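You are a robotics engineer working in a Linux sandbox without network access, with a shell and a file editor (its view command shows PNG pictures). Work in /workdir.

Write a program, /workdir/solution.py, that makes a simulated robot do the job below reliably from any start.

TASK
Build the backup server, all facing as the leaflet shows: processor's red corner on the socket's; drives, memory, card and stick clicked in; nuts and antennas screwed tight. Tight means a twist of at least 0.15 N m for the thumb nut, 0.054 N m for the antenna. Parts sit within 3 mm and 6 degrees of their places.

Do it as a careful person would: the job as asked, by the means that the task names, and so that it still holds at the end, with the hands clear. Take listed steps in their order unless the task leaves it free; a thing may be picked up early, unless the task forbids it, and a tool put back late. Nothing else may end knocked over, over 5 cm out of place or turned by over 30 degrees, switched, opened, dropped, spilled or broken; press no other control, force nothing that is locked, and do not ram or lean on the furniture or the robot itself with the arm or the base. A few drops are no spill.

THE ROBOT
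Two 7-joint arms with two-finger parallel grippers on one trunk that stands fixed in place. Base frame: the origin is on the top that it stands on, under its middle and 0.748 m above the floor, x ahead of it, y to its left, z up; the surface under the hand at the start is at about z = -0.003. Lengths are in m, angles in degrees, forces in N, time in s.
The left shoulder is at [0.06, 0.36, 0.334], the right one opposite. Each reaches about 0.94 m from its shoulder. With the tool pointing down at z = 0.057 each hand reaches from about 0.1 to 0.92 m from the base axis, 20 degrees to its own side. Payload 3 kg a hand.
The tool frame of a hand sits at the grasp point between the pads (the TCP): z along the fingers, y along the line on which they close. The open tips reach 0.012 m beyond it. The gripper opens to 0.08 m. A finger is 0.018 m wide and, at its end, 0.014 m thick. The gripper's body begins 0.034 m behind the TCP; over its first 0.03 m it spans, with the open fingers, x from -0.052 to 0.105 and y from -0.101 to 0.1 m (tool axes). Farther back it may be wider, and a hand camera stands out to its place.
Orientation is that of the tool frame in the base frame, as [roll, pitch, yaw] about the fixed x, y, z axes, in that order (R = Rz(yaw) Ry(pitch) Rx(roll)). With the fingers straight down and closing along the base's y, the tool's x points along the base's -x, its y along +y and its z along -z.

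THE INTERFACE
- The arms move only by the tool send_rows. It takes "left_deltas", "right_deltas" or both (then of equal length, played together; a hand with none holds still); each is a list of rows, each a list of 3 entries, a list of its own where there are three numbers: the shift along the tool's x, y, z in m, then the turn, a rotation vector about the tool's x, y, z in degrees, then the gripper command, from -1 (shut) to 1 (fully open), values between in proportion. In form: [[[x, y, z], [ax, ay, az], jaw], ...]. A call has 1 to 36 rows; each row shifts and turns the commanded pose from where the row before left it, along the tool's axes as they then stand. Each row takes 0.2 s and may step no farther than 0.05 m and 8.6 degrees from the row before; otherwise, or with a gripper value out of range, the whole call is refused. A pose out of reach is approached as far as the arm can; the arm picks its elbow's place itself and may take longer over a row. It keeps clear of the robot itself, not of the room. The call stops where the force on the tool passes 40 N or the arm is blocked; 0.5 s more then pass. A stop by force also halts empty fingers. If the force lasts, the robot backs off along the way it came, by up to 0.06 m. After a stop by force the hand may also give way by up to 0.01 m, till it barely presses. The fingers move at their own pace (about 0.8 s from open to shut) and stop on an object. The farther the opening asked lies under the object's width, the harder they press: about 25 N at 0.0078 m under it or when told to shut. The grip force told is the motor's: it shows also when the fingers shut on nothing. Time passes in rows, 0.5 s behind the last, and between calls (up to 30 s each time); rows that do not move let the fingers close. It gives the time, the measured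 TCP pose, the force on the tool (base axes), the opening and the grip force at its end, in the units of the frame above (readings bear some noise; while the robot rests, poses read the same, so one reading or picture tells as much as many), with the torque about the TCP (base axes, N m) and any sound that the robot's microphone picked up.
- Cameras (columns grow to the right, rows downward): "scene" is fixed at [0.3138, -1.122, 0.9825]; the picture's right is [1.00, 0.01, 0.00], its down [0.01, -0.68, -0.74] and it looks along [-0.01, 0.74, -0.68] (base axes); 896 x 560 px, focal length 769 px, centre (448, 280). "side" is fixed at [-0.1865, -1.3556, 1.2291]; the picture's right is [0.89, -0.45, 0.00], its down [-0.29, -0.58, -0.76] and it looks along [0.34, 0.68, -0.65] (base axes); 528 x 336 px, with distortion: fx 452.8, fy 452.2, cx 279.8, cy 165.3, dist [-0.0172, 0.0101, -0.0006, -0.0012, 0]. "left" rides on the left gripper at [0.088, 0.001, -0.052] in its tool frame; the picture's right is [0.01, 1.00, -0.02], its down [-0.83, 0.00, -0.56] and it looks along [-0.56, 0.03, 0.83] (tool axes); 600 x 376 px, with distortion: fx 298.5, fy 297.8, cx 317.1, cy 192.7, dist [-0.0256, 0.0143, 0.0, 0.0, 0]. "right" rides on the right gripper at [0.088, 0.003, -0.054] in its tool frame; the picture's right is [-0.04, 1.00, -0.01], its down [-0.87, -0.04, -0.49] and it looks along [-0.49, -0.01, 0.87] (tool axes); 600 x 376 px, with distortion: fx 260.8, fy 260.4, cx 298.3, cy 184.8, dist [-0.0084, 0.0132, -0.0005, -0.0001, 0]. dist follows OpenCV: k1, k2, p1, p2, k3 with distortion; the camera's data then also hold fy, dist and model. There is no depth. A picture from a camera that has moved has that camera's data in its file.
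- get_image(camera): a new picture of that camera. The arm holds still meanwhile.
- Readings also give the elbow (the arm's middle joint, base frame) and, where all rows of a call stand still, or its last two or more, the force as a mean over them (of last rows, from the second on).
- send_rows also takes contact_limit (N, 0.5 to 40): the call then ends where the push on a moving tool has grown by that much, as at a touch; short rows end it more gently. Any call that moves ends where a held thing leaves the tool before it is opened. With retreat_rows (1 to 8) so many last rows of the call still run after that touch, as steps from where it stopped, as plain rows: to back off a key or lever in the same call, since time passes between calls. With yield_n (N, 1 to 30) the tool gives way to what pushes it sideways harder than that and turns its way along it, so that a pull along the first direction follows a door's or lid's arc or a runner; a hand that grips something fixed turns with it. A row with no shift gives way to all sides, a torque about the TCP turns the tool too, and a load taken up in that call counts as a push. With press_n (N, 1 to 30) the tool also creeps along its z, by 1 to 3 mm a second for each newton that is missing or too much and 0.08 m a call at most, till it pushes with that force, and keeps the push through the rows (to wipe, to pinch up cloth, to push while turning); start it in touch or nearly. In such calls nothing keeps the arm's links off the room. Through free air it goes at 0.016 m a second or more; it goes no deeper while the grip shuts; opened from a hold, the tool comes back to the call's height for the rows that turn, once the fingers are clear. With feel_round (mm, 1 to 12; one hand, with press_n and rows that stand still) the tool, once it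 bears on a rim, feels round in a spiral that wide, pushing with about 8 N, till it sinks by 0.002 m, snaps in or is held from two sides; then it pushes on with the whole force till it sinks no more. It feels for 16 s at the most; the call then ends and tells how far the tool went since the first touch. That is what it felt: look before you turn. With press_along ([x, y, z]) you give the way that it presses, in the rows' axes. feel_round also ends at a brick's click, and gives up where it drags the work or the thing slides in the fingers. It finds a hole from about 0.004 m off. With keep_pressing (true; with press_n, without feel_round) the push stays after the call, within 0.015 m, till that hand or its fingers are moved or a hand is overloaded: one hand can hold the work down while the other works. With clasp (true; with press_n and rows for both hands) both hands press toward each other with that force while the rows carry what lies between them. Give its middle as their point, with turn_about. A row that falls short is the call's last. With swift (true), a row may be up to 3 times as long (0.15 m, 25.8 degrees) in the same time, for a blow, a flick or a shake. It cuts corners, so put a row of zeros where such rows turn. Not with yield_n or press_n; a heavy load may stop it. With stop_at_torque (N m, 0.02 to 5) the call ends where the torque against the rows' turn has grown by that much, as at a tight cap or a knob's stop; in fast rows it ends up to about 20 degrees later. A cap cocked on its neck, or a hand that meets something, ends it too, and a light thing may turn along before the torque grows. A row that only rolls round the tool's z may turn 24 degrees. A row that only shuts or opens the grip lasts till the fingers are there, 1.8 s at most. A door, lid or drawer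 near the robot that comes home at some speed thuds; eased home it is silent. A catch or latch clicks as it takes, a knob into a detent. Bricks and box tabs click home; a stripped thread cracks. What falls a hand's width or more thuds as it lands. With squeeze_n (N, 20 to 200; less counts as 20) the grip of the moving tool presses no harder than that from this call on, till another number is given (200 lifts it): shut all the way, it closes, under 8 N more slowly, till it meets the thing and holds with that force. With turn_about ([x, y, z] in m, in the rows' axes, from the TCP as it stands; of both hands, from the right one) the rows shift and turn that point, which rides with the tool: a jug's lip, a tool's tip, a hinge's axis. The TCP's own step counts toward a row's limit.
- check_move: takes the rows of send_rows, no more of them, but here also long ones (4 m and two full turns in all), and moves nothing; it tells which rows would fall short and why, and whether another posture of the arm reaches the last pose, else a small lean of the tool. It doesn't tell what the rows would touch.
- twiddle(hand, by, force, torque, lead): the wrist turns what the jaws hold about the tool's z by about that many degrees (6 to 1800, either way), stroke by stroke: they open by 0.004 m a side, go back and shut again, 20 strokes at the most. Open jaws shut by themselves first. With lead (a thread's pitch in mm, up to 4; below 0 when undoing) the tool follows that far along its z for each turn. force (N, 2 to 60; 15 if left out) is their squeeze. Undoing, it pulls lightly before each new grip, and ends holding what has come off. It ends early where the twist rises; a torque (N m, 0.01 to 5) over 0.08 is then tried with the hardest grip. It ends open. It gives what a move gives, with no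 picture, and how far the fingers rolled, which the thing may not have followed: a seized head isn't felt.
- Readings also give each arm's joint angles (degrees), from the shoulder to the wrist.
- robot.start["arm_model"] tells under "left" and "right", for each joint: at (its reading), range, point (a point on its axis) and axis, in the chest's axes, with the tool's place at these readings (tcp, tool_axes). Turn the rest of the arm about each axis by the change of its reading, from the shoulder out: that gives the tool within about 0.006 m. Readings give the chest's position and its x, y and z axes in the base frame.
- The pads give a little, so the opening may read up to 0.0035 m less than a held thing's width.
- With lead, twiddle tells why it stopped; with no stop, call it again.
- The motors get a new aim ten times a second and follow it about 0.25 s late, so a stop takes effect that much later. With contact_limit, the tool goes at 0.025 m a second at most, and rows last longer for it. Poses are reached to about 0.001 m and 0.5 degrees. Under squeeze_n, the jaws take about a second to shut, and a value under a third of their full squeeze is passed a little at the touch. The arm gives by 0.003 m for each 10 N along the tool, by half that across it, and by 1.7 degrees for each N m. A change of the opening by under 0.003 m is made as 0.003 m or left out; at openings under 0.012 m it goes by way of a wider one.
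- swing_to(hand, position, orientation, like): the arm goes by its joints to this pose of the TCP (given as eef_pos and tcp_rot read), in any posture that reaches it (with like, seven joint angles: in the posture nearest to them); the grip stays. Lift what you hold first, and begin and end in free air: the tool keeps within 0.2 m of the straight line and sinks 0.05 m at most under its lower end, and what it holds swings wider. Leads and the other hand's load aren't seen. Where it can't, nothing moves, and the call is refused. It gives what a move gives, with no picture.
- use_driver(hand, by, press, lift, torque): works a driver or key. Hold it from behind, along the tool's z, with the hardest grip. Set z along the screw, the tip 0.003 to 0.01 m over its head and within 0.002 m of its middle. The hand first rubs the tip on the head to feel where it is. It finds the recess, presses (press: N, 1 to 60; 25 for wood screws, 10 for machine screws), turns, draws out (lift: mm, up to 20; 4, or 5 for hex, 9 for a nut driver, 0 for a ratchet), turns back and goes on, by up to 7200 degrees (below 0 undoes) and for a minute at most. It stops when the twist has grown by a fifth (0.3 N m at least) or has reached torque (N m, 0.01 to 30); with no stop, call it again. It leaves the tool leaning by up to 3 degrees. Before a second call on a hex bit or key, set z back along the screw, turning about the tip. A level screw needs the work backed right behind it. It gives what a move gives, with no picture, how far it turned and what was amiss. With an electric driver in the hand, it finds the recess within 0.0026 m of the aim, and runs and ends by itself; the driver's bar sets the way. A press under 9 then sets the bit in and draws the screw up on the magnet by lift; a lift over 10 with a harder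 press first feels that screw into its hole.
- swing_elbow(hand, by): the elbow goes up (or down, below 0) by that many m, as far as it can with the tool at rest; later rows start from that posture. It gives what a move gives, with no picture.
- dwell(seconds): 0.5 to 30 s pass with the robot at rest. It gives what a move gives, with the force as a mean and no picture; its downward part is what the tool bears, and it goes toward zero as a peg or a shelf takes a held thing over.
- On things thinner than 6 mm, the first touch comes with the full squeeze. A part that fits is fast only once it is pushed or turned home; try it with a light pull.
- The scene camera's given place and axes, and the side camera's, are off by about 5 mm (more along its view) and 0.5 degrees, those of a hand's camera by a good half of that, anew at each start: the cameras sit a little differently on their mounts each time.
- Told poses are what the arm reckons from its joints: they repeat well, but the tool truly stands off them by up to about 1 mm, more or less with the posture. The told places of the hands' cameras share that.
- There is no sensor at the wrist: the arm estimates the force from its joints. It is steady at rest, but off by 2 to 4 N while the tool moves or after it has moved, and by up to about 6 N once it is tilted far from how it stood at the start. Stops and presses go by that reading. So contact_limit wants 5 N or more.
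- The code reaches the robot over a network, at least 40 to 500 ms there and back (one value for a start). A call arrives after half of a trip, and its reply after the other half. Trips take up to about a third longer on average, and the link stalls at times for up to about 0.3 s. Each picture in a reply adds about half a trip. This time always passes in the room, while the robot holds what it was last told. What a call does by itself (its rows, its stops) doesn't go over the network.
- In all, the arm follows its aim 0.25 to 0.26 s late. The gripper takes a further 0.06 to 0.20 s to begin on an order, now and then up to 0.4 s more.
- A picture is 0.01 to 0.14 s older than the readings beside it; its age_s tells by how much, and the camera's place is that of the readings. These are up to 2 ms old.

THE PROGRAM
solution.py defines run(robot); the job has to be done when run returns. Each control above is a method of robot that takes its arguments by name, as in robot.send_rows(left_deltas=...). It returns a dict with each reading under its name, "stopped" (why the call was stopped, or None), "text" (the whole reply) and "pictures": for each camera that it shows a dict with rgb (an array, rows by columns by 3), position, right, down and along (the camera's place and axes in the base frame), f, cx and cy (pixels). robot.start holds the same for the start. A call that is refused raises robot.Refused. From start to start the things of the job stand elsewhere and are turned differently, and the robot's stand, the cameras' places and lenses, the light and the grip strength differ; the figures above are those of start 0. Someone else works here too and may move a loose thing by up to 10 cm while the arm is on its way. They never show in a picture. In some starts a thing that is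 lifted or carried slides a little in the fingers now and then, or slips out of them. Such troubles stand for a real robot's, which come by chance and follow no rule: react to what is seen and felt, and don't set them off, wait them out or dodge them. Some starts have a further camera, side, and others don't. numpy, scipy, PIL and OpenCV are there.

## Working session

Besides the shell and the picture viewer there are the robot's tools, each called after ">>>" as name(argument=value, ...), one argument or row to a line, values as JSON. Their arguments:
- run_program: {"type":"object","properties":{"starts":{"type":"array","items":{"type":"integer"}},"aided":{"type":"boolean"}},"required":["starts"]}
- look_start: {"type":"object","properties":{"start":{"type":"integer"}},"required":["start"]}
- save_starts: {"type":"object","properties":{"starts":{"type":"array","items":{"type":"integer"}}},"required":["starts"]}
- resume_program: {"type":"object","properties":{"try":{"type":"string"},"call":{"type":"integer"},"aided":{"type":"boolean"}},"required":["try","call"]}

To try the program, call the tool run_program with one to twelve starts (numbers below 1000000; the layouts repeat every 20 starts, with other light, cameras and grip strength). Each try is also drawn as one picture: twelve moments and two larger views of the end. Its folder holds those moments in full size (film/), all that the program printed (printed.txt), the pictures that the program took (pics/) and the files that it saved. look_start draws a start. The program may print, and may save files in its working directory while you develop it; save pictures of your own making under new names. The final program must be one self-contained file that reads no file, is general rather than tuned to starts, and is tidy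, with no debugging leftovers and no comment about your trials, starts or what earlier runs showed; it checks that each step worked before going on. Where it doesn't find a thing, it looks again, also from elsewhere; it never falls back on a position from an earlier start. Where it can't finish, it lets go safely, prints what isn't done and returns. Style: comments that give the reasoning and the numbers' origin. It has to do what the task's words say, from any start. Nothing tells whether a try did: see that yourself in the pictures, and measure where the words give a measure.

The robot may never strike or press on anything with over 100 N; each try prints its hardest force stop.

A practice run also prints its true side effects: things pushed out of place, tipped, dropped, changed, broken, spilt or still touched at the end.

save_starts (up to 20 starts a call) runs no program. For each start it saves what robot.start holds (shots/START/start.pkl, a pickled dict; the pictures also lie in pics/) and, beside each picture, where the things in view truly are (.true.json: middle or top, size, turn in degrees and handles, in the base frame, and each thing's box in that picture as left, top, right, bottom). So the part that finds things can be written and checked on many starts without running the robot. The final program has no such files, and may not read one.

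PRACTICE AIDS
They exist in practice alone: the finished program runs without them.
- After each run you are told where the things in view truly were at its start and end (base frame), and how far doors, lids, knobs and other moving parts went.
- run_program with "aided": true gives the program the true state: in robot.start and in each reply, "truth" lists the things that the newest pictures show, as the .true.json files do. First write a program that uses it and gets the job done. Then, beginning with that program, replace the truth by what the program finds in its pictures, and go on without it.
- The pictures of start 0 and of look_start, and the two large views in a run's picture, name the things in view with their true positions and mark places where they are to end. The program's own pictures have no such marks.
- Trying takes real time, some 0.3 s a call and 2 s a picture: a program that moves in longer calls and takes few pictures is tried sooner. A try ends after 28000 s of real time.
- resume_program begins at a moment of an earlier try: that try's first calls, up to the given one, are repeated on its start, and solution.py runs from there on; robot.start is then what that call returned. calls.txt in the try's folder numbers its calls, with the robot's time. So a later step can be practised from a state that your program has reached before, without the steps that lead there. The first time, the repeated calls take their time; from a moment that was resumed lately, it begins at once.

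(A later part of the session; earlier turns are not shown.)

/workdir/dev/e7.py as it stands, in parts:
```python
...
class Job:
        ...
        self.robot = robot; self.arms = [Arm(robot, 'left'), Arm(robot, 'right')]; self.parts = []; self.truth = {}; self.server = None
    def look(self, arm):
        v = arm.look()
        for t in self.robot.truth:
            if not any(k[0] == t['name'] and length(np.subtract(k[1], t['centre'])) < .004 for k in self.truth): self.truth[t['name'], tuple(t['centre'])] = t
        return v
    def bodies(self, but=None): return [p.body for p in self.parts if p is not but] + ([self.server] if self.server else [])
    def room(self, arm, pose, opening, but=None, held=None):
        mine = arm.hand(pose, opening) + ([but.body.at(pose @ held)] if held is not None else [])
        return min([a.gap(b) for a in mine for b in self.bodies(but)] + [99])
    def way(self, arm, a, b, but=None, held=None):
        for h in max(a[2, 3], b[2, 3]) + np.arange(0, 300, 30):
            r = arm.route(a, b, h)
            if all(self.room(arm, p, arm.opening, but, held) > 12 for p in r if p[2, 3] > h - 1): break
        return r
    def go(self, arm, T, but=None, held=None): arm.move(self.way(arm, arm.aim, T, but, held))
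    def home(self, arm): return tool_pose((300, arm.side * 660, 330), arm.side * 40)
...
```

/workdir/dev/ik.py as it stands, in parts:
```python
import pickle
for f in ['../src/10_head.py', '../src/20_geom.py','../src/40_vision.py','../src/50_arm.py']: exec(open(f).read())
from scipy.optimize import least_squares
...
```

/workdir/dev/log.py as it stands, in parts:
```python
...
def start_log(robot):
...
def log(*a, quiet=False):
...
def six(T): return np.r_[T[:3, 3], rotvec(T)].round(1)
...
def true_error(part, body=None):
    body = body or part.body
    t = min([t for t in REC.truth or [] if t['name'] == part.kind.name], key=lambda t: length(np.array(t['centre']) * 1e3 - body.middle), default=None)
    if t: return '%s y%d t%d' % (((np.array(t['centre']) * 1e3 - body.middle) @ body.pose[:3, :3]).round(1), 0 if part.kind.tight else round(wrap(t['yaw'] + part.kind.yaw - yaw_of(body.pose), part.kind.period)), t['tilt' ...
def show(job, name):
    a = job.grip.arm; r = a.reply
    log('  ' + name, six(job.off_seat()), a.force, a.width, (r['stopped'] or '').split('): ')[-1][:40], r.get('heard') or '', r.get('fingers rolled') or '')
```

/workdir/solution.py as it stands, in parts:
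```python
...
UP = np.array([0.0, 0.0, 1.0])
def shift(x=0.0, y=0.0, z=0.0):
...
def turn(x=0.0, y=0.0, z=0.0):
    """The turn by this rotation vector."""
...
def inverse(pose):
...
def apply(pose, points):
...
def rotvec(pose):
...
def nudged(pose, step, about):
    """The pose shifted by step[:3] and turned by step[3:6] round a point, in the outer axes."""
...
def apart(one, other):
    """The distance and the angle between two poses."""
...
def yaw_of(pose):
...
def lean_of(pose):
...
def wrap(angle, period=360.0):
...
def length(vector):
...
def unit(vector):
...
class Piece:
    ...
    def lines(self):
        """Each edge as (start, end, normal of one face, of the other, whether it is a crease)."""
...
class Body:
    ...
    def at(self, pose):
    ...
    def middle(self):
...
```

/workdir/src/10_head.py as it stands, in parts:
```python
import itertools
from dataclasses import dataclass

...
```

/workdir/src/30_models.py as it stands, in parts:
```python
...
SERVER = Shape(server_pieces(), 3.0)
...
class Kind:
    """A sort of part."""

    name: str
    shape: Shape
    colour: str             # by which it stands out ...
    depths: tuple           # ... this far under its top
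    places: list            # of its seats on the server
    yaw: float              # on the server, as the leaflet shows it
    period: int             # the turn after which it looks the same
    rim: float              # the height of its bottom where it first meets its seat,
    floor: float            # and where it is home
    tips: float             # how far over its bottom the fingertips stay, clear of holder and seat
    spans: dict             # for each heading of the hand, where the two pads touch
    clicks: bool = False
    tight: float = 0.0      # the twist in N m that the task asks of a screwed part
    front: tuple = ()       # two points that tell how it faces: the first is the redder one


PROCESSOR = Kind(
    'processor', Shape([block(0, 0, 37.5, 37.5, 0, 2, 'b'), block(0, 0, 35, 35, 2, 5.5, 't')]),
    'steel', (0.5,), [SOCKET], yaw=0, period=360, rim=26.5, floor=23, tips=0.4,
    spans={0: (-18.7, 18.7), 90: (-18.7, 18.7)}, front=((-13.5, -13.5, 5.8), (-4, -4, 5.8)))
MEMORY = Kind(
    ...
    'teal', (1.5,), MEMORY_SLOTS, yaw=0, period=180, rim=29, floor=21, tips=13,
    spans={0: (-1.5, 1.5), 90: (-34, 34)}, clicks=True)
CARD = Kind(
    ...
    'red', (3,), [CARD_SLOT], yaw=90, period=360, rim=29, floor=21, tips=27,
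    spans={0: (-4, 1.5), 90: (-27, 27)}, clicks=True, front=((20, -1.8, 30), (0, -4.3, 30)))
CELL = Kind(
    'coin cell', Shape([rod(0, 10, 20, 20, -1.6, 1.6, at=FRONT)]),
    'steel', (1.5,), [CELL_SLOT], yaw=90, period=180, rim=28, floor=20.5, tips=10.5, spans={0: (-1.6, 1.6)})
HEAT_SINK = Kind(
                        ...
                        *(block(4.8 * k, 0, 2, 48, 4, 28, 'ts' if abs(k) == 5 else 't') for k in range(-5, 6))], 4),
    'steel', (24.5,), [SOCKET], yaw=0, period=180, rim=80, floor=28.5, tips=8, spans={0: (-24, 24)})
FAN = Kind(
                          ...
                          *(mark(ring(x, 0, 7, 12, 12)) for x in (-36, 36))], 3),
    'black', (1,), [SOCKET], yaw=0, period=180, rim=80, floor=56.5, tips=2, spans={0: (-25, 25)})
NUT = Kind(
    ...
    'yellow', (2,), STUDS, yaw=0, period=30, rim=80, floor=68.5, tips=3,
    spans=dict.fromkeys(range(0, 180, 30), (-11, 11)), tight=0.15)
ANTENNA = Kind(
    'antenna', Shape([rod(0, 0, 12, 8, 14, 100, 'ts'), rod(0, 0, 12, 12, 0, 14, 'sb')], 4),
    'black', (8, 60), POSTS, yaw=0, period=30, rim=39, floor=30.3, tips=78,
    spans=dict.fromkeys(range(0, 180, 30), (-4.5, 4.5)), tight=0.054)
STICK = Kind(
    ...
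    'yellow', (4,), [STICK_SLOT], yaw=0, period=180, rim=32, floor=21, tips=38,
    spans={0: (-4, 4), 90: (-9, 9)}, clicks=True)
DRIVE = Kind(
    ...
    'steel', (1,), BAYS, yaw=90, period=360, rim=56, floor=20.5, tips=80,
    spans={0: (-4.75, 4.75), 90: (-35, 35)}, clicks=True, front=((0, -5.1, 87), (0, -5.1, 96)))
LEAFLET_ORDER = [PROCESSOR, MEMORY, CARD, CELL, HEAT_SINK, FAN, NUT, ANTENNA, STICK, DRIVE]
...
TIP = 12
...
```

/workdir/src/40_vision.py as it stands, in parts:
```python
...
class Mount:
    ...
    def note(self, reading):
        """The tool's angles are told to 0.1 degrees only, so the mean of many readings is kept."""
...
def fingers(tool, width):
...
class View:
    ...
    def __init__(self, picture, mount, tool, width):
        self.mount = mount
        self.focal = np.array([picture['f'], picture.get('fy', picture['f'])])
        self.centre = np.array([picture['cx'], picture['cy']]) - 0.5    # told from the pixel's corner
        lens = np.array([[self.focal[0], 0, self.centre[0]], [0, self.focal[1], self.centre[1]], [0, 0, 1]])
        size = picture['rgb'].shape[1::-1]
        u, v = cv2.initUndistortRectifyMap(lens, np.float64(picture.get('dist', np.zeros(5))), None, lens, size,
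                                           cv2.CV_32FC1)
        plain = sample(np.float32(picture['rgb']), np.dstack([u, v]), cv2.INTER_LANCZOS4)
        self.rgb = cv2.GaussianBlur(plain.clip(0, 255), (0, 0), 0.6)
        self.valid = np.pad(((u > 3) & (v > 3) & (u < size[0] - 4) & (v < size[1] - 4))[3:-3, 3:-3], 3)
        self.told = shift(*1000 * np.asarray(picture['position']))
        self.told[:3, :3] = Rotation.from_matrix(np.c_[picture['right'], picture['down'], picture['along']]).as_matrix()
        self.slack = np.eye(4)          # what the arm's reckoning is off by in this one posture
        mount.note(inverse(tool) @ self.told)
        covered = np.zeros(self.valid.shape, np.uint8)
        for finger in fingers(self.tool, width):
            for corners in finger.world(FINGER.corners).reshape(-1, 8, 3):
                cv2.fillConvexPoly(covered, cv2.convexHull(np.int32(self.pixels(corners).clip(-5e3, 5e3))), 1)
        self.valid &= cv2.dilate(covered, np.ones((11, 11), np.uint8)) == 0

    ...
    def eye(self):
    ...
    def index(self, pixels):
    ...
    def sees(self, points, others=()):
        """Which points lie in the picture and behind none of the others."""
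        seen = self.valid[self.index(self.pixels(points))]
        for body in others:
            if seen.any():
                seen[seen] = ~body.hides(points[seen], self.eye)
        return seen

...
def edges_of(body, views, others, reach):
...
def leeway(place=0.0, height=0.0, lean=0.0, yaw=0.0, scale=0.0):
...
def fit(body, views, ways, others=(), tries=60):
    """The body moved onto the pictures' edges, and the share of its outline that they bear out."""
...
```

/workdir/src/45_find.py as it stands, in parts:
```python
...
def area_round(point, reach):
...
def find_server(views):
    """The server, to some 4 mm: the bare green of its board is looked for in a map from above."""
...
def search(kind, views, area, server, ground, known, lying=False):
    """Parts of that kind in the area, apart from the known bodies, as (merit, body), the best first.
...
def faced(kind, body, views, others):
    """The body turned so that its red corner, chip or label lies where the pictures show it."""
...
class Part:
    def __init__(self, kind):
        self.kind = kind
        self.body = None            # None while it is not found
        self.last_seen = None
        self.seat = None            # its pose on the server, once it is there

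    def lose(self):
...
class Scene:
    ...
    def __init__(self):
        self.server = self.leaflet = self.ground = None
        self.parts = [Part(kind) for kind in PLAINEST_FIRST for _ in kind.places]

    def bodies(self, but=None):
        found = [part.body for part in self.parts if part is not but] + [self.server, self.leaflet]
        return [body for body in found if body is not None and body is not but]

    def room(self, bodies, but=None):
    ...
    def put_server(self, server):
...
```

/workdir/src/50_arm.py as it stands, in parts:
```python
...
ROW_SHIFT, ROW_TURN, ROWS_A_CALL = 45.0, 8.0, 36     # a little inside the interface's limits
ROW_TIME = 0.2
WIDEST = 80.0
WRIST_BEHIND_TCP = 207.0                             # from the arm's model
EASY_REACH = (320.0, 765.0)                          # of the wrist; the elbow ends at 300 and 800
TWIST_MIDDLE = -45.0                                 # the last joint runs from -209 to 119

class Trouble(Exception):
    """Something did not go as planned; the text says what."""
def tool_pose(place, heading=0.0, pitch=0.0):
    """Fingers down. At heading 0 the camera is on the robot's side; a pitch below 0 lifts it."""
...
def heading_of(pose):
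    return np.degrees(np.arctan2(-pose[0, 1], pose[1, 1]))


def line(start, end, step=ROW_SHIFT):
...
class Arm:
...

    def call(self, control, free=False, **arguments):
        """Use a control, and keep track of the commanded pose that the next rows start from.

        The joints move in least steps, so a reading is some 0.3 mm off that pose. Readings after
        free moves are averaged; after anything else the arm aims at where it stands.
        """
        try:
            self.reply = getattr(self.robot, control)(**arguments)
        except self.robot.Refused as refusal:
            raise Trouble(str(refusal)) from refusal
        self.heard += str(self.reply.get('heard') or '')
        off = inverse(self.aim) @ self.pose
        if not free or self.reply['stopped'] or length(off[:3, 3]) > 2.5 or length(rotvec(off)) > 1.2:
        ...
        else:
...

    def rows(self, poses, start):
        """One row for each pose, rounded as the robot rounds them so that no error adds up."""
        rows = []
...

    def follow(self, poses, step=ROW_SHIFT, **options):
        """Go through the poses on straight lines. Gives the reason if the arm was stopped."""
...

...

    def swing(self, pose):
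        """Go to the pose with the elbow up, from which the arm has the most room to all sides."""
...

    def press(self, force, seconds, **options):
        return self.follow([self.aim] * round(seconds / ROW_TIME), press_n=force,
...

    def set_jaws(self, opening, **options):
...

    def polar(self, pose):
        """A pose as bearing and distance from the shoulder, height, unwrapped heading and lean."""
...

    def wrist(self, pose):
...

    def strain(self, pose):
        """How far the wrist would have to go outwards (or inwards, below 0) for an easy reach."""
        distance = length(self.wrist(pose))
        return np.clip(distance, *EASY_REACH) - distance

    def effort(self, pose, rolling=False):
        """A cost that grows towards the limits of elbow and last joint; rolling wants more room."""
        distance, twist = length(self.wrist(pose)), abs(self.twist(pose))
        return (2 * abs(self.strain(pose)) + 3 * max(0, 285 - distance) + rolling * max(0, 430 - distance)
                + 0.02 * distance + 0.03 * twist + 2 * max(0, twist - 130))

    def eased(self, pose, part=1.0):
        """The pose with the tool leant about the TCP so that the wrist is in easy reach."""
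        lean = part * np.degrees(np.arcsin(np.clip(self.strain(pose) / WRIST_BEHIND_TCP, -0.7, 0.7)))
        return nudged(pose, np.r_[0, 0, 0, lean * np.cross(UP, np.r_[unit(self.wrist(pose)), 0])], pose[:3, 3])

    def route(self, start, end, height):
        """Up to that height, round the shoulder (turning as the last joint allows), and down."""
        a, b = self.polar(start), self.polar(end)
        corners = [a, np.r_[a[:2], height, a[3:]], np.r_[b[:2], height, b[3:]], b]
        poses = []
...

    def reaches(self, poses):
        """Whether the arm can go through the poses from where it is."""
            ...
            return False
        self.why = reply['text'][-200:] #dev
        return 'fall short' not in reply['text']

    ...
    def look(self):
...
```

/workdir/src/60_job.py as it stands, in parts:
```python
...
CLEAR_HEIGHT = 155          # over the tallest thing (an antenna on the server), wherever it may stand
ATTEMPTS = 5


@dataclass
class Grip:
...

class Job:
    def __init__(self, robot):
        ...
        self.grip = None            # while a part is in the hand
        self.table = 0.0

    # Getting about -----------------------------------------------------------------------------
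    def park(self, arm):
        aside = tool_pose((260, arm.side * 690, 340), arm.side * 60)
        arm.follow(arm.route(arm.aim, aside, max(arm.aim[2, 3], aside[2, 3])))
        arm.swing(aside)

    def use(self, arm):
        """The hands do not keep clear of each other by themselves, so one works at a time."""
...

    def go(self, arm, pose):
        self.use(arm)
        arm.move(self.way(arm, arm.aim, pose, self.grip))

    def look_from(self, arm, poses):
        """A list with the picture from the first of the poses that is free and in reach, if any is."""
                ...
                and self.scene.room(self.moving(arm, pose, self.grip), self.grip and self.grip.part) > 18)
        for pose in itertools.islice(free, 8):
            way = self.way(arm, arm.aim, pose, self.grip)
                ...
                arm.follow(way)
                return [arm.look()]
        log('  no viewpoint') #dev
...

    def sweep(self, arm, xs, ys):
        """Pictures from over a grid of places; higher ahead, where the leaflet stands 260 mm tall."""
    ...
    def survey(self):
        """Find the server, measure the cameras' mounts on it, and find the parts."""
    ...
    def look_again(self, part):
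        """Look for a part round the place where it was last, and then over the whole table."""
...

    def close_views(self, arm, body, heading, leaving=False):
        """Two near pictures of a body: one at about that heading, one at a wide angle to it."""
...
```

```bash
cd /workdir && cp -r src /tmp/src_v1 && python3 - <<'E'
import re
def sub(f, a, b, n=1):
    s = open(f).read(); assert s.count(a) >= 1, (f, a); open(f, 'w').write(s.replace(a, b) if n == 0 else s.replace(a, b, n))
f='src/30_models.py'
sub(f, "    spans: dict             # for each heading of the hand, where the two pads touch\n", "    headings: int           # the hand can take it at each multiple of this turn\n")
sub(f, "spans={0: (-18.7, 18.7), 90: (-18.7, 18.7)}", "headings=90")
sub(f, "spans={0: (-1.5, 1.5), 90: (-34, 34)}", "headings=90")
sub(f, "spans={0: (-4, 1.5), 90: (-27, 27)}", "headings=90")
sub(f, "spans={0: (-1.6, 1.6)}", "headings=180")
sub(f, "spans={0: (-24, 24)}", "headings=180")
sub(f, "spans={0: (-25, 25)}", "headings=180")
sub(f, "spans=dict.fromkeys(range(0, 180, 30), (-11, 11))", "headings=30")
sub(f, "spans=dict.fromkeys(range(0, 180, 30), (-4.5, 4.5))", "headings=30")
sub(f, "spans={0: (-4, 4), 90: (-9, 9)}", "headings=90")
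sub(f, "spans={0: (-4.75, 4.75), 90: (-35, 35)}", "headings=90")

f='src/40_vision.py'
sub(f, "        mount.note(inverse(tool)", "        self.load = []                  # what the hand carries hides a part of the picture, too\n        mount.note(inverse(tool)")
sub(f, "        for body in others:\n            if seen.any():", "        for body in (*self.load, *others):\n            if seen.any():")

f='src/45_find.py'
sub(f, '''        self.seat = None            # its pose on the server, once it is there
''', '''        self.seat = None            # its pose on the server, once it has entered its seat
        self.home = False
        self.passed_over = 0
''')
sub(f, '''    def bodies(self, but=None):
        found = [part.body for part in self.parts if part is not but] + [self.server, self.leaflet]
        return [body for body in found if body is not None and body is not but]
''', '''    def bodies(self, *but):
        found = [part.body for part in self.parts if part not in but] + [self.server, self.leaflet] + self.other_hand
        return [body for body in found if body is not None and body not in but]
''')
sub(f, "        self.parts = [Part(kind)", "        self.other_hand = []        # while it holds out a part\n        self.parts = [Part(kind)")

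f='src/50_arm.py'
s=open(f).read()
s=s.replace("ROW_TIME = 0.2\n", "")
s=s.replace("TWIST_MIDDLE =", "OTHER_SHOULDER = 250.0                               # nearer to it, the wrist meets the other arm\nTWIST_MIDDLE =")
s=s.replace('''    return np.degrees(np.arctan2(-pose[0, 1], pose[1, 1]))''', '''    """The tool's turn about the vertical, apart from its lean."""
    return np.degrees(np.arctan2(-pose[0, 1] - pose[1, 0], pose[1, 1] - pose[0, 0]))''')
a=s.index("    def call(self"); b=s.index("    def rows(self")
s=s[:a]+'''    def call(self, control, **arguments):
        """Use a control. Gives the reason if it was stopped."""
        try:
            self.reply = getattr(self.robot, control)(**arguments)
        except self.robot.Refused as refusal:
            raise Trouble(str(refusal)) from refusal
        self.heard += str(self.reply.get('heard') or '')
        if control != 'send_rows' or self.reply['stopped']:
            self.aim, self.trust = self.pose, 0
        if self.reply['stopped'] and 'asked' not in self.reply['stopped'] or self.reply.get('heard') and 'snap' not in self.reply['heard']: log('  STOP', str(self.reply['stopped'])[:110], self.reply.get('heard'), self.pose[:3, 3].round()) #dev
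        return self.reply['stopped']

    def correct_aim(self):
        """Rows start from the commanded pose, which is not told; a free hand stands at it.

        The joints move in least steps, so one reading is some 0.3 mm off, and several are averaged.
        """
        off = inverse(self.aim) @ self.pose
        self.trust = 1 if (apart(self.aim, self.pose) > (2.5, 1.2)).any() else min(self.trust + 1, 4)
        self.aim = self.aim @ shift(*off[:3, 3] / self.trust) @ turn(*rotvec(off) / self.trust)

'''+s[b:]
a=s.index("    def follow(self"); b=s.index("    def swing(self")
s=s[:a]+'''    def follow(self, poses, step=ROW_SHIFT, free=True, **options):
        """Go through the poses on straight lines. Gives the reason if the arm was stopped."""
        poses = [pose for a, b in zip([self.aim] + poses, poses) for pose in line(a, b, step)]
        for first in range(0, len(poses), ROWS_A_CALL):
            rows, self.aim = self.rows(poses[first:first + ROWS_A_CALL], self.aim)
            stopped = self.call('send_rows', **{self.name + '_deltas': rows}, **options)
            if stopped:
                return stopped
            if free:
                self.correct_aim()
        return None

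    def move(self, poses, step=ROW_SHIFT):
        """Go through free air, and make sure of the arrival."""
        for way in (poses, poses[-1:]):
            stopped = self.follow(way, step)
            off = apart(self.pose, poses[-1]).max()
            if stopped or off > 15:
                break
            if off < 2.5:
                return
        raise Trouble(stopped or 'the hand fell short')

    def feel_to(self, pose, step, limit):
        """Go straight towards the pose till the push has grown by the limit (N). True at a touch."""
        way = unit((pose - self.aim)[:3, 3])
        stopped = self.follow([pose], step, free=False, contact_limit=limit)
        if stopped and 'as was asked' not in stopped:
            raise Trouble(stopped)
        if stopped:                                     # the commanded pose stays on the line
            self.aim = shift(*way * (way @ (self.pose - pose)[:3, 3])) @ pose
        return bool(stopped)

    def lean_on(self, pose):
        """Aim at a pose beyond a touch: the arm gives like a spring."""
        stopped = self.follow([pose, pose], 2, free=False)
        if stopped:
            raise Trouble(stopped)

'''+s[b:]
a=s.index("    def press(self"); b=s.index("    def polar(self")
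s=s[:a]+'''    def set_jaws(self, opening):
        self.opening = min(opening, WIDEST)
        self.follow([self.aim], free=False)

'''+s[b:]
a=s.index("    def strain(self"); b=s.index("    def route(self")
s=s[:a]+'''    def strain(self, pose):
        """The level shift that would bring the wrist into easy reach, and clear of the other arm."""
        own = self.wrist(pose)
        other = own + (0, 2 * self.shoulder[1])
        return (unit(own) * (np.clip(length(own), *EASY_REACH) - length(own))
                + unit(other) * max(OTHER_SHOULDER - length(other), 0))

    def effort(self, pose, rolling=False):
        """A cost that grows towards the limits of elbow and last joint; rolling wants more room."""
        distance, twist = length(self.wrist(pose)), abs(self.twist(pose))
        return (2 * length(self.strain(pose)) + 3 * max(0, 285 - distance) + rolling * max(0, 430 - distance)
                + 0.02 * distance + 0.03 * twist + 2 * max(0, twist - 130))

    def eased(self, pose, part=1.0):
        """The pose with the tool leant about the TCP so that the wrist is in easy reach."""
        strain = self.strain(pose)
        lean = part * np.degrees(np.arcsin(min(length(strain) / WRIST_BEHIND_TCP, 0.7)))
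        return nudged(pose, np.r_[0, 0, 0, lean * np.cross(UP, np.r_[unit(strain), 0])], pose[:3, 3])

'''+s[b:]
s=s.replace("        self.why = reply['text'][-200:] #dev\n", "")
open(f,'w').write(s)
E
cat > src/55_grip.py <<'E'


# ---------------------------------------------------------------------------------------------
# Ways to hold a part
# ---------------------------------------------------------------------------------------------

BETWEEN_PADS = np.stack(np.meshgrid(np.linspace(-8, 8, 7), np.arange(-45, 45.1, 0.25), (-4, 2, 8, 10, 11.5)),
                        axis=-1).reshape(-1, 3)
SIDES = [turn(), turn(x=180), turn(x=90), turn(x=-90), turn(y=90), turn(y=-90)]
MEETING_PLACE = (380, 0, 330)       # in easy reach of both hands, and over the leaflet's top
HOPELESS = 400                      # of an arm's effort


@dataclass(eq=False)
class Grip:
    """A hand on a part. The tool's poses are in the part's frame."""

    arm: Arm
    part: Part
    hold: np.ndarray
    hover: np.ndarray               # from where the fingers go over it
    width: float
    opening: float
    cost: float
    seat: np.ndarray = None         # where it goes in the server's frame; None if to the other hand

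    @property
    def tool(self):
        return self.part.body.pose @ self.hold

    def hand(self, pose, opening):
        return self.arm.hand(pose @ self.hold, opening)


def grips_at(arms, part, base, headings, pitches, cost=0.0):
    """The grips that have the fingertips at `base`, a pose in the part's frame with z towards the hand."""
    body = part.body.at(np.eye(4))
    clear = apply(inverse(base), body.corners)[:, 2].max() + 10
    for heading, pitch in itertools.product(headings, pitches):
        over_tips = TIP * np.cos(np.radians(pitch)) + 9 * abs(np.sin(np.radians(pitch)))
        tool = tool_pose((0, 0, over_tips), heading, pitch)
        met = BETWEEN_PADS[body.distance(apply(base @ tool, BETWEEN_PADS)) < 0.1, 1]
        if len(met) and np.ptp(met) < WIDEST - 5:
            tool, width = tool @ shift(y=(met.min() + met.max()) / 2), np.ptp(met)
            edge_on = part.kind.clicks and width < 12           # the camera cannot watch that hold
            for arm in arms:
                yield Grip(arm, part, base @ tool, base @ shift(z=clear) @ tool, width, min(width + 12, WIDEST),
                           cost + 1.2 * abs(pitch) + 25 * edge_on)


def grips_from_top(arms, part, seats, server, higher=(0,)):
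    """The grips with which a part can go into one of the seats. What is screwed is held in line."""
    kind = part.kind
    for more in higher:
        for grip in grips_at(arms, part, shift(z=kind.tips * server.scale + more), range(0, 360, kind.headings),
                             [0] if kind.tight else range(-60, 61, 10), 5 * more):
            for seat in seats:
                yield replace(grip, seat=seat,
                              cost=grip.cost + grip.arm.effort(server.pose @ seat @ grip.hold, bool(kind.tight)))


def grips_from_above(arms, part):
    """The grips that pick a part up however it lies, some off its middle to leave the other hand room."""
    body = part.body
    for side, across in itertools.product(SIDES, (0, 90)):
        if (body.pose @ side)[2, 2] > 0.6:
            frame = shift(*body.shape.middle * body.scale) @ side @ turn(z=across)
            long, _, high = np.ptp(apply(inverse(frame), body.shape.corners), axis=0)
            depth = min(high * body.scale - 0.3, 20) - high * body.scale / 2
            for along in np.arange(-30, 31, 7.5):               # at 7.5 a pad still covers a round part's middle
                if abs(along) < 0.48 * long:
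                    yield from grips_at(arms, part, frame @ shift(along, 0, -depth), (0, 180), range(-45, 46, 15),
                                        0.5 * abs(along))


def with_room(grips, scene):
    """Those grips for which the hand has room where the part is, the easiest first."""
    cramped = []
    for cost, grip in sorted(((grip.cost + grip.arm.effort(grip.tool), grip) for grip in grips), key=lambda pair: pair[0]):
        if cost > HOPELESS:
            break
        room = scene.room(grip.hand(grip.part.body.pose, grip.opening), grip.part)
        if room < 3:
            grip.opening = min(grip.width + 6, WIDEST)
            room = scene.room(grip.hand(grip.part.body.pose, grip.opening), grip.part)
        grip.note = round(cost), round(room, 1) #dev
        if room >= 3:
            yield grip
        elif room > 0:
            cramped.append(grip)
    yield from cramped


def fits_at_seat(grip, scene):
    return scene.room(grip.hand(scene.server.pose @ grip.seat, grip.width + 5), grip.part) > 0


def meetings(giver, takers):
    """Each (taker, the part's pose between the hands) that keeps the hands apart, the easiest first."""
    def pose_for(taker, swivel):
        one, other = giver.hold[:3, 2], taker.hold[:3, 2]
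        across = unit(other - one + 1e-3) * giver.arm.side      # each hand comes from its own side,
        ahead = unit(np.cross(across, -one - other + 0.05 * (giver.hold[:3, 0] + taker.hold[:3, 0] + 0.1)))
        pose = shift(*-giver.hold[:3, 3])                       # and both alike from above
        pose[:3] = np.array([ahead, across, np.cross(ahead, across)]) @ pose[:3]
        return shift(*MEETING_PLACE) @ turn(z=swivel) @ pose

    found = []
    for taker in takers:
        giving, taking = giver.hand(np.eye(4), giver.width + 3), taker.hand(np.eye(4), taker.width + 3)
        if giving[0].gap(taking[0]) > 4:
            gap = min(one.gap(other) for one in giving for other in taking)
            for pose in [pose_for(taker, swivel) for swivel in (0, 30, -30) if gap > 1.5]:
                effort = giver.arm.effort(pose @ giver.hold) + taker.arm.effort(pose @ taker.hold)
                found.append((taker.cost + effort - 4 * min(gap, 6), taker, pose))
    return [option[1:] for option in sorted(found, key=lambda option: option[0])]


def slides(tool, body, spread):
    """The ways for `fit` in which a held body may be off: mm along and degrees about the tool's axes."""
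    lever, axes = body.pose[:3, 3] - tool[:3, 3], tool[:3, :3].T
    ways = [np.r_[axis, 0, 0, 0, 0] for axis in axes] + [np.r_[np.cross(np.radians(axis), lever), axis, 0] for axis in axes]
    return np.array(ways) * np.array(spread)[:, None]
E
sed -i 's/from dataclasses import dataclass/from dataclasses import dataclass, replace/' src/10_head.py
python3 - <<'E'
s=open('/workdir/src/60_job.py').read()
a=s.index("@dataclass"); b=s.index("class Job:")
s=s[:a]+s[b:]
s=s.replace("ATTEMPTS = 5\n", """GENTLE_STEP = 10            # a row's length near things: 50 mm/s, at which a late stop stays under 100 N
ATTEMPTS = 7
""")
s=s.replace("        self.table = 0.0\n", "        self.taken_from = None\n        self.table = 0.0\n")
s=s.replace('''        arm.follow(arm.route(arm.aim, aside, max(arm.aim[2, 3], aside[2, 3])))
        arm.swing(aside)
''','''        if apart(arm.aim, aside).max() > 5:
            arm.follow(arm.route(arm.aim, aside, max(arm.aim[2, 3], aside[2, 3])))
            arm.swing(aside)
''')
s=s.replace('''    def go(self, arm, pose):
        self.use(arm)
        arm.move(self.way(arm, arm.aim, pose, self.grip))
''','''    def go(self, arm, pose, step=ROW_SHIFT):
        self.use(arm)
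        arm.move(self.way(arm, arm.aim, pose, self.grip), step)
''')
s=s.replace("itertools.islice(free, 8)", "itertools.islice(free, 10)").replace("                return [arm.look()]", "                return [self.look(arm)]")
s=s.replace('''    def sweep(self, arm, xs, ys):''','''    def look(self, arm):
        """A picture. It also shows whether a held part has slid along the pads or turned between them."""
        view, grip = arm.look(), self.grip
        if grip is not None:
            body = grip.part.body.at(arm.pose @ inverse(grip.hold))
            _, unmoved = fit(body, [view], slides(arm.pose, body, (0.2, 0.2, 0.2, 0.2, 0.3, 0.3)))
            slid, score = fit(body, [view], slides(arm.pose, body, (2, 0.2, 4, 0.2, 3, 0.3)), tries=200)
            log('  held', six(inverse(body.pose) @ slid.pose), round(unmoved, 2), round(score, 2), 'true', true_error(grip.part, body), 'SLID' * bool(score > max(unmoved + 0.1, 0.45)), quiet=score < unmoved + .05 and true_error.size < 1.6) #dev
            if score > max(unmoved + 0.1, 0.45):    # one picture is less exact than the two before the grasp
                body, hold = slid, inverse(slid.pose) @ arm.pose
                grip.hold, grip.hover = hold, hold @ inverse(grip.hold) @ grip.hover
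            grip.part.body, view.load = body, [body]
        return view

    def sweep(self, arm, xs, ys):''')
a=s.index("    def close_views(")
s=s[:a]+'''    def close_views(self, grip, leaving=False):
        """Two near pictures of a part: one from about where the grip comes, one at a wide angle to it."""
        arm, tool, views = grip.arm, grip.tool, []
        arm.opening = WIDEST
        aims = [tool, arm.eased(tool_pose(tool[:3, 3], heading_of(tool)), 0.8)]
        aims = aims[:1] if apart(*aims)[1] < 4 else aims
        for angles in [(80, -80, 55, -55, 115, -115), (0, 20, -20, 180)][::-1 if leaving else 1]:
            poses = [(0.5 * back + 0.4 * abs(abs(angle) - angles[0]), aim @ turn(z=angle) @ shift(z=-back))
                     for aim in aims for angle in angles for back in (65, 100, 135, 175)]
            poses.sort(key=lambda pair: pair[0] + arm.effort(pair[1]))
            views += self.look_from(arm, (pose for _, pose in poses))
        return views

    def track_server(self, views):
        """Follow the server's small shifts. False if the last picture does not show it where it was."""
        scene = self.scene
        hiding = scene.bodies(scene.server, self.grip and self.grip.part)
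        level_server = scene.server.at(shift(z=self.table - scene.server.pose[2, 3]) @ scene.server.pose)
        server, _ = fit(level_server, views, leeway(1.5, 0.1, 0, 0.6), hiding, 150)
        score = fit(server, views[-1:], leeway(0.3, 0.1, 0, 0.1), hiding)[1]
        log('  server', len(views), six(inverse(scene.server.pose) @ server.pose), round(score, 2), quiet=score > .45 and apart(scene.server.pose, server.pose).max() < 1.5) #dev
        if score > 0.35:
            scene.put_server(server)
        return score > 0.35

    def find_server_again(self, arm):
        scene = self.scene
        x, y = np.clip(scene.server.middle[0], 280, 400), scene.server.middle[1]
        views = self.sweep(arm, (x - 70, x + 70), (y - 110, y + 110, y))
        server = scene.server.at(find_server(views).pose)
        server.pose[2, 3] = self.table
        fits = []
        for start in (scene.server, server):
            scene.put_server(start)
            fits.append(fit(start, views, leeway(4, 0.1, 0, 2), scene.bodies(start, self.grip and self.grip.part), 200))
        scene.put_server(max(fits, key=lambda pair: pair[1])[0])
        log('  SERVER AGAIN', six(scene.server.pose), [round(f[1], 2) for f in fits]) #dev

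    def locate(self, part, views):
        """Measure a part in near pictures. False if it or a neighbour is not where it was."""
        scene, before = self.scene, part.body
        others, lying = scene.bodies(part), lean_of(before.pose) > 45
        nearby = search(part.kind, views, area_round(before.middle, before.shape.radius + 20), scene.server,
                        scene.ground, others, lying)
        starts = [before] + [body for _, body in nearby if length(body.middle - before.middle) < 15][:2]
        lean = 3 if lean_of(before.pose) > 5 else 1 if part.kind.clicks or part.kind is ANTENNA else 0.3
        ways = leeway(1.2, 0.4, lean, 80 / before.shape.radius)
        body, score = max((fit(start, views, ways, others) for start in starts), key=lambda pair: pair[1])
        moved = [part] if score < (0.27 if len(starts) > 1 else 0.4) else []       # less if its colour is there
        if not moved:
            angle = yaw_of(inverse(body.pose) @ before.pose)
            alike = 90 if part.kind is PROCESSOR else min(part.kind.period, 180)
            part.body = faced(part.kind, body.at(body.pose @ turn(z=angle - wrap(angle, alike))), views, others)
        log('  located', len(views), six(inverse(before.pose) @ part.body.pose), round(score, 2), true_error(part), faced.note if part.kind.front else '', quiet=score > .45 and true_error.size < 1.4 and len(views) > 1) #dev
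        for other in scene.parts:
            if other is not part and other.body and other.seat is None and other.body.gap(before) < 120:
                hiding = scene.bodies(other)
                if sum(edges.share.sum() for edges in edges_of(other.body, views, hiding, 1)) > 40:
                    if fit(other.body, views, leeway(1.5, 3, 0.5, 2), hiding, 30)[1] < 0.25:
                        moved.append(other)
        for other in moved:
            log('  MOVED', other.kind.name, true_error(other)) #dev
            other.lose()
        for other in moved:
            if other.body is None:
                self.look_again(other)
        return not moved and (apart(before.pose, part.body.pose) < (12, 16)).all()

    # Taking a part -----------------------------------------------------------------------------

    def in_reach(self, grip, *onwards):
        """Whether the arm can take the part where it is, and carry it to a further pose of the part."""
        arm = grip.arm
        self.use(arm)
        poses = arm.route(arm.aim, grip.tool, max(arm.aim[2, 3], 200))
        for tool in (pose @ grip.hold for pose in onwards):
            poses += arm.route(grip.tool, tool, max(tool[2, 3], grip.tool[2, 3] + CLEAR_HEIGHT))
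        return arm.reaches(poses)

    def takers(self, giver, seats):
        arms = [arm for arm in self.arms if arm is not giver.arm]
        return [grip for grip in grips_from_top(arms, giver.part, seats, self.scene.server, (0, 3))
                if grip.cost < 130 and fits_at_seat(grip, self.scene)]

    def choose(self, part, seats):
        """The easiest grip that takes the part to a seat; failing that, one that takes it to the other hand."""
        scene = self.scene
        arms = sorted(self.arms, key=lambda arm: arm is not self.working)
        if lean_of(part.body.pose) < 25:
            beyond = set()
            direct = (grip for grip in with_room(grips_from_top(arms, part, seats, scene.server), scene)
                      if (grip.arm, grip.hold.tobytes()) not in beyond and fits_at_seat(grip, scene))
            for grip in itertools.islice(direct, 30):
                log('  option', grip.note, grip.arm.name, 'w', round(grip.width), 'lean', round(180 - lean_of(grip.tool)), quiet=grip.note[0] < 45) #dev
                if not self.in_reach(grip):
                    beyond.add((grip.arm, grip.hold.tobytes()))
                elif self.in_reach(grip, scene.server.pose @ grip.seat):
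                    return grip
        takers = {}
        for grip in itertools.islice(with_room(grips_from_above(arms, part), scene), 120 * (part.seat is None)):
            takers[grip.arm] = takers.get(grip.arm) or self.takers(grip, seats)
            if any(self.in_reach(grip, pose) for _, pose in meetings(grip, takers[grip.arm])[:2]):
                log('  pick', grip.note, grip.arm.name, 'w', round(grip.width), 'lean', round(180 - lean_of(grip.tool)), six(grip.hold)) #dev
                return grip
        part.passed_over += 1
        raise Trouble('no hand gets at it')

    def close_on(self, grip):
        """From the hover, go over the part and shut the fingers."""
        arm, body = grip.arm, grip.part.body
        if arm.feel_to(grip.tool, 4, 15) and apart(arm.pose, grip.tool)[0] > 2:
            raise Trouble('the fingers met something')
        held = inverse(arm.pose) @ body.pose
        arm.set_jaws(0)
        log('  width', round(arm.width, 1), round(grip.width, 1), arm.reply[arm.name + '_grasp_force'], arm.force, quiet=abs(arm.width - grip.width + 1) < 1.5) #dev
        if not max(grip.width - 4.5, 0.9) < arm.width < grip.width + 2.5:       # the pads give by up to 3.5 mm
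            raise Trouble('the fingers did not close on it')
        # Closing has centred the part between the pads and laid it flat against them.
        across = (held @ grip.hold)[:3, 1]
        held = nudged(held, np.r_[0, -(held @ grip.hold)[1, 3], 0, np.degrees(np.cross(across, [0, 1, 0]))], np.zeros(3))
        grip.hold, grip.hover = inverse(held), inverse(held) @ inverse(grip.hold) @ grip.hover
        grip.width, self.grip = arm.width, grip

    def take(self, part, seats):
        for _ in range(4):
            if part.body is None:
                self.look_again(part)
            grip = self.choose(part, seats)
            views = [] if part.seat is not None else self.close_views(grip)
            if not views or self.locate(part, views):
                break
        else:
            raise Trouble('its place stays in doubt')
        arm = grip.arm
        arm.opening = grip.opening
        self.go(arm, part.body.pose @ grip.hover, 2 * GENTLE_STEP)
        score = fit(part.body, [arm.look()], leeway(0.7, 0.5, 0.5, 1), self.scene.bodies(part))[1]
        log('  pre', round(score, 2), true_error(part), quiet=score > .4 and true_error.size < 1.6) #dev
        if score < 0.3 and part.seat is None:                   # someone may have moved it just now
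            views = self.close_views(grip)
            if views and not self.locate(part, views):
                raise Trouble('it was moved')
            arm.opening = grip.opening
            self.go(arm, part.body.pose @ grip.hover, 2 * GENTLE_STEP)
        self.close_on(grip)
        if part.seat is None:
            self.taken_from = part.body.pose
            arm.move([shift(z=20) @ arm.aim], 5)                # out of its holder

    def hand_over(self, seats):
        """Hold the part out to the other hand, which looks at it and takes it by its top."""
        giver, scene = self.grip, self.scene
        part = giver.part
        for taker, pose in meetings(giver, self.takers(giver, seats))[:12]:
            if all(grip.arm.reaches(grip.arm.route(grip.arm.aim, pose @ grip.hold, MEETING_PLACE[2] + 20))
                   for grip in (giver, taker)):
                break
        else:
            raise Trouble('the other hand does not get at it')
        log('  meeting', round(taker.width), six(taker.hold), six(pose)) #dev
        self.go(giver.arm, pose @ giver.hold, 2 * GENTLE_STEP)
        part.body = part.body.at(giver.arm.pose @ inverse(giver.hold))
        self.grip, self.working, scene.other_hand = None, taker.arm, giver.hand(part.body.pose, giver.width)
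        try:
            views = self.close_views(taker)
            body, score = fit(part.body, views, slides(giver.tool, part.body, (2, 1, 2, 1, 4, 1)), scene.other_hand, 200)
            log('  offered', len(views), six(inverse(part.body.pose) @ body.pose), round(score, 2), true_error(part, body)) #dev
            if score < 0.25:
                raise Trouble('it is not seen in the fingers')
            part.body = body
            taker.arm.opening = taker.opening
            self.go(taker.arm, body.pose @ taker.hover, GENTLE_STEP)
            self.close_on(taker)
        finally:
            keeper, leaver = (taker, giver) if self.grip else (giver, taker)
            self.grip, self.working, scene.other_hand = keeper, keeper.arm, []
            leaver.arm.set_jaws(leaver.width + 8)
            leaver.arm.follow([leaver.arm.aim @ shift(z=-110)], GENTLE_STEP)
            self.park(leaver.arm)

    # Putting it in -----------------------------------------------------------------------------

    def over_seat(self, height, beside=(0, 0)):
        """The tool's pose with the part that far over its home."""
        return self.scene.server.pose @ self.grip.seat @ shift(*beside, height) @ self.grip.hold

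    def off_seat(self):
        """Where the held part is, seen from its home."""
        return inverse(self.scene.server.pose @ self.grip.seat) @ self.grip.arm.pose @ inverse(self.grip.hold)

    def bring(self, rim):
        """Carry the part over its seat, and see that the server is still there before going lower."""
        arm, views = self.grip.arm, []
        for height, step in ((CLEAR_HEIGHT - self.grip.seat[2, 3], 3 * GENTLE_STEP), (rim + 16, GENTLE_STEP)):
            self.go(arm, self.over_seat(height), step)
            views.append(self.look(arm))
            if not self.track_server(views):
                self.find_server_again(arm)
                raise Trouble('the server is not where it was')

    def enter(self):
        """Get the part into the mouth of its seat.

        The play is some 0.3 mm a side, and camera and arm are good to 0.5 mm. So the part is set down
        lightly, and where it bears on the rim it is lifted and set down a little beside, in the order
        of a sunflower's seeds. Nothing is dragged over the rim.
        """
        grip, arm, kind = self.grip, self.grip.arm, self.grip.part.kind
        rim = expected = (kind.rim - kind.floor) * self.scene.server.scale
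        self.bring(rim)
        arm.heard, seed, height = '', 0, rim + 6
        notes = [] #dev
        for count in range(45):
            beside = 0.45 * np.sqrt(seed) * np.array([np.cos(2.4 * count), np.sin(2.4 * count)])
            arm.move([shift(z=height + 4 - self.off_seat()[2, 3]) @ arm.pose, self.over_seat(height + 4, beside)], 4)
            arm.feel_to(self.over_seat(rim - 3, beside), 1.6, 14)
            height = self.off_seat()[2, 3]
            notes.append(np.r_[self.off_seat()[:2, 3], height - expected].round(1)) #dev
            if height < rim - 1.5:
                log('  entered', len(notes), *notes[:-1][:2], notes[-1]) #dev
                grip.hold = shift(*self.off_seat()[:2, 3], rim - expected) @ grip.hold
                grip.part.seat = grip.seat
                return
            seed = 0 if height > rim + 1.5 or count == 12 else seed + 1
            rim = max(rim, height)                  # the part may have slid down in the fingers
        log('  not entered', *notes[:8]) #dev
        raise Trouble('it does not enter its seat')

    def push_home(self):
        """Lower the part till it bears, and push no harder than it takes: catches want 5 to 25 N."""
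        arm, kind = self.grip.arm, self.grip.part.kind
        hardest = 32 if kind.clicks else 20 if kind is CELL else 0
        while self.off_seat()[2, 3] > 12 and not arm.feel_to(shift(z=10 - self.off_seat()[2, 3]) @ arm.aim, 4, 12):
            pass
        arm.feel_to(shift(z=-1.5 - self.off_seat()[2, 3]) @ arm.aim, 1.6, 12)
        notes = [] #dev
        for _ in range(30):
            height, force = self.off_seat()[2, 3], arm.force
            home = 'snap' in arm.heard if kind.clicks else height < 1
            notes.append((round(height, 1), round(force[2]))) #dev
            if (home or not hardest) and (arm.pose - arm.aim)[2, 3] > 1.2 and force[2] > 4:
                break
            # A millimetre more is 3 to 6 N. The arm bends aside under a push; 0.1 mm a newton undoes most of that.
            aside = 0.1 * (force[:2] - force[:2].clip(-2, 2))
            arm.lean_on(shift(*aside, -1.0 * (length(force) < max(hardest, 12))) @ arm.aim)
        log('  pushed', len(notes), *notes[:-1][-2:], notes[-1], force[:2], six(self.off_seat()), arm.heard) #dev
        arm.lean_on(shift(z=(arm.pose - arm.aim)[2, 3] - 0.3) @ arm.aim)
        if kind.clicks and not home:
            raise Trouble('it did not click')

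    def screw(self):
        """Screw it home, with two thirds more than the twist asked for: the arm only estimates it."""
        arm, kind = self.grip.arm, self.grip.part.kind
        for _ in range(6):
            stopped = arm.call('twiddle', hand=arm.name, by=1800, torque=kind.tight * 5 / 3, lead=1)
            show(self, 'twiddle') #dev
            if stopped and 'twist' not in stopped:
                raise Trouble(stopped)
            if stopped and abs(arm.reply['fingers rolled']) < 30:           # it has stopped for good
                return
        raise Trouble('it did not come tight')

    def let_go(self):
        grip, arm, part = self.grip, self.grip.arm, self.grip.part
        part.body = part.body.at(arm.pose @ inverse(grip.hold))
        if part.seat is not None:
            part.seat = grip.seat @ shift(z=max(self.off_seat()[2, 3], 0))
        self.grip = None
        arm.set_jaws(grip.width + 6)
        arm.move([shift(z=(part.body.pose @ (grip.hover - grip.hold))[2, 3] + 25) @ arm.aim], 6)

    def inspect(self, grip):
        """See from two sides how the part sits. True if it is well inside the task's 3 mm and 6 degrees."""
        part, scene = grip.part, self.scene
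        views = self.close_views(grip, leaving=True)
        self.track_server(views)
        home = part.body.at(scene.server.pose @ grip.seat)
        seen, score = max((fit(body, views, leeway(0.5, 2, 1, 0.5), scene.bodies(part)) for body in (home, part.body)),
                          key=lambda pair: pair[1])
        off, lean = seen.middle - home.middle, lean_of(seen.pose)
        log('  seated', off.round(1), round(lean, 1), round(score, 2), 'true', true_error(part, home)) #dev
        part.body, part.seat = seen, inverse(scene.server.pose) @ seen.pose
        if score < 0.22:
            part.lose()
        elif length(off) < 2.2 and lean < 5:
            return True
        elif not (part.kind.clicks or part.kind.tight):
            part.seat = None                        # a loose part is lifted and set in anew
        return False

    def put_back(self):
        """Set the held part down where it was taken."""
        arm, tool = self.grip.arm, self.taken_from @ self.grip.hold
        self.go(arm, shift(z=25) @ tool, 2 * GENTLE_STEP)
        arm.feel_to(shift(z=-2) @ tool, 2, 10)
        self.let_go()

    # The whole ---------------------------------------------------------------------------------

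    def install(self, part, seats):
        if self.grip is None:
            self.take(part, seats)
        if self.grip.seat is None:
            self.hand_over(seats)
        grip = self.grip
        if part.seat is None:
            self.enter()
        self.push_home()
        if part.kind.tight:
            self.screw()
        felt = abs(self.off_seat()[2, 3]) < 2.2 and (part.kind.clicks or part.kind.tight)
        self.let_go()
        if not felt and not self.inspect(grip):
            raise Trouble('it is not home')
        part.seat, part.home = grip.seat, True
        self.scene.put_server(self.scene.server)

    def recover(self):
        """After a trouble, get the hand into free air and find out what has become of its part."""
        arm, grip = self.working, self.grip
        arm.follow([arm.pose])
        if grip is not None and arm.width < grip.width / 2:
            off = self.off_seat() if grip.seat is not None else shift(x=np.inf)
            if length(off[:2, 3]) < 3 and off[2, 3] < grip.part.kind.rim - grip.part.kind.floor + 20:
                grip.part.seat = grip.seat          # it may have dropped into its seat
            else:
                grip.part.body, self.grip = grip.part.body.at(arm.pose @ inverse(grip.hold)), None
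                grip.part.lose()
        if self.grip is not None and grip.part.seat is not None:
            self.let_go()
            self.inspect(grip)
        elif arm.aim[2, 3] < CLEAR_HEIGHT:
            if self.grip is None:
                arm.set_jaws(max(arm.opening, arm.width + 6))
            arm.follow([shift(z=40) @ arm.aim], 5)

    def fill(self, kind, place):
        """Get a part of that kind home at the place. The one nearest to the robot goes first, while there is room."""
        scene, part, held = self.scene, None, 0
        seats = [scene.seat(kind, place, angle) for angle in range(0, 360, kind.period)]
        for attempt in range(ATTEMPTS):
            try:
                if attempt:
                    self.recover()
                    held = held + 1 if self.grip else 0
                    if held == 2:
                        self.put_back()
                part = min((other for other in scene.parts if other.kind is kind and not other.home),
                           key=lambda other: (other.passed_over, other is not part, other.body.middle[0] if other.body else 0))
                log('==', kind.name, part.body and part.body.middle.round(), '%ds' % REC.t) #dev
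                return self.install(part, seats)
            except Trouble as trouble:
                why = trouble
                log('  TROUBLE', str(trouble)[:80]) #dev
            except Exception: log(__import__('traceback').format_exc()[-700:]); why = 'CRASH'; break #dev
        raise Trouble(f'{kind.name}: {why}')

    def build(self):
        """Do the leaflet's steps in their order."""
        for arm in self.arms:
            arm.follow([shift(z=max(340 - arm.aim[2, 3], 0)) @ arm.aim])
        for arm in sorted(self.arms, key=lambda arm: -arm.side * arm.aim[1, 3]):
            self.park(arm)
        self.survey()
        for kind in LEAFLET_ORDER:
            for place in kind.places:
                try: self.fill(kind, place); continue #dev
                except Trouble as trouble: log('GIVEN UP', trouble); self.leave_off(); continue #dev
                self.fill(kind, place)

    def leave_off(self):
        """Set down what is still in the hand, and take the hand away."""
        for step in (self.recover, lambda: self.grip and self.put_back(), lambda: self.use(None)):
            try:
                if self.working is not None:
                    step()
            except Trouble as trouble:
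                print('While leaving off:', trouble)


def run(robot):
    robot = start_log(robot) #dev
    job = Job(robot)
    try:
        job.build()
    except Trouble as trouble:
        print('Stopped:', trouble)
    job.leave_off()
    left = [part.kind.name for part in job.scene.parts if not part.home]
    print('Not done: ' + ', '.join(left) if left else 'The server is built.')
'''
open('/workdir/src/60_job.py','w').write(s)
s=open('/workdir/dev/log.py').read()
s=s.replace("    if t: return '%s", "    true_error.size = length(np.array(t['centre']) * 1e3 - body.middle) if t else 0\n    if t: return '%s")
s=s.replace("a.force, a.width,", "round(a.width, 1),")
open('/workdir/dev/log.py','w').write(s)
E
dev/build.sh rec.py log.py; python3 -m pyflakes solution.py 2>/dev/null | head
```

```text
(no output)
```

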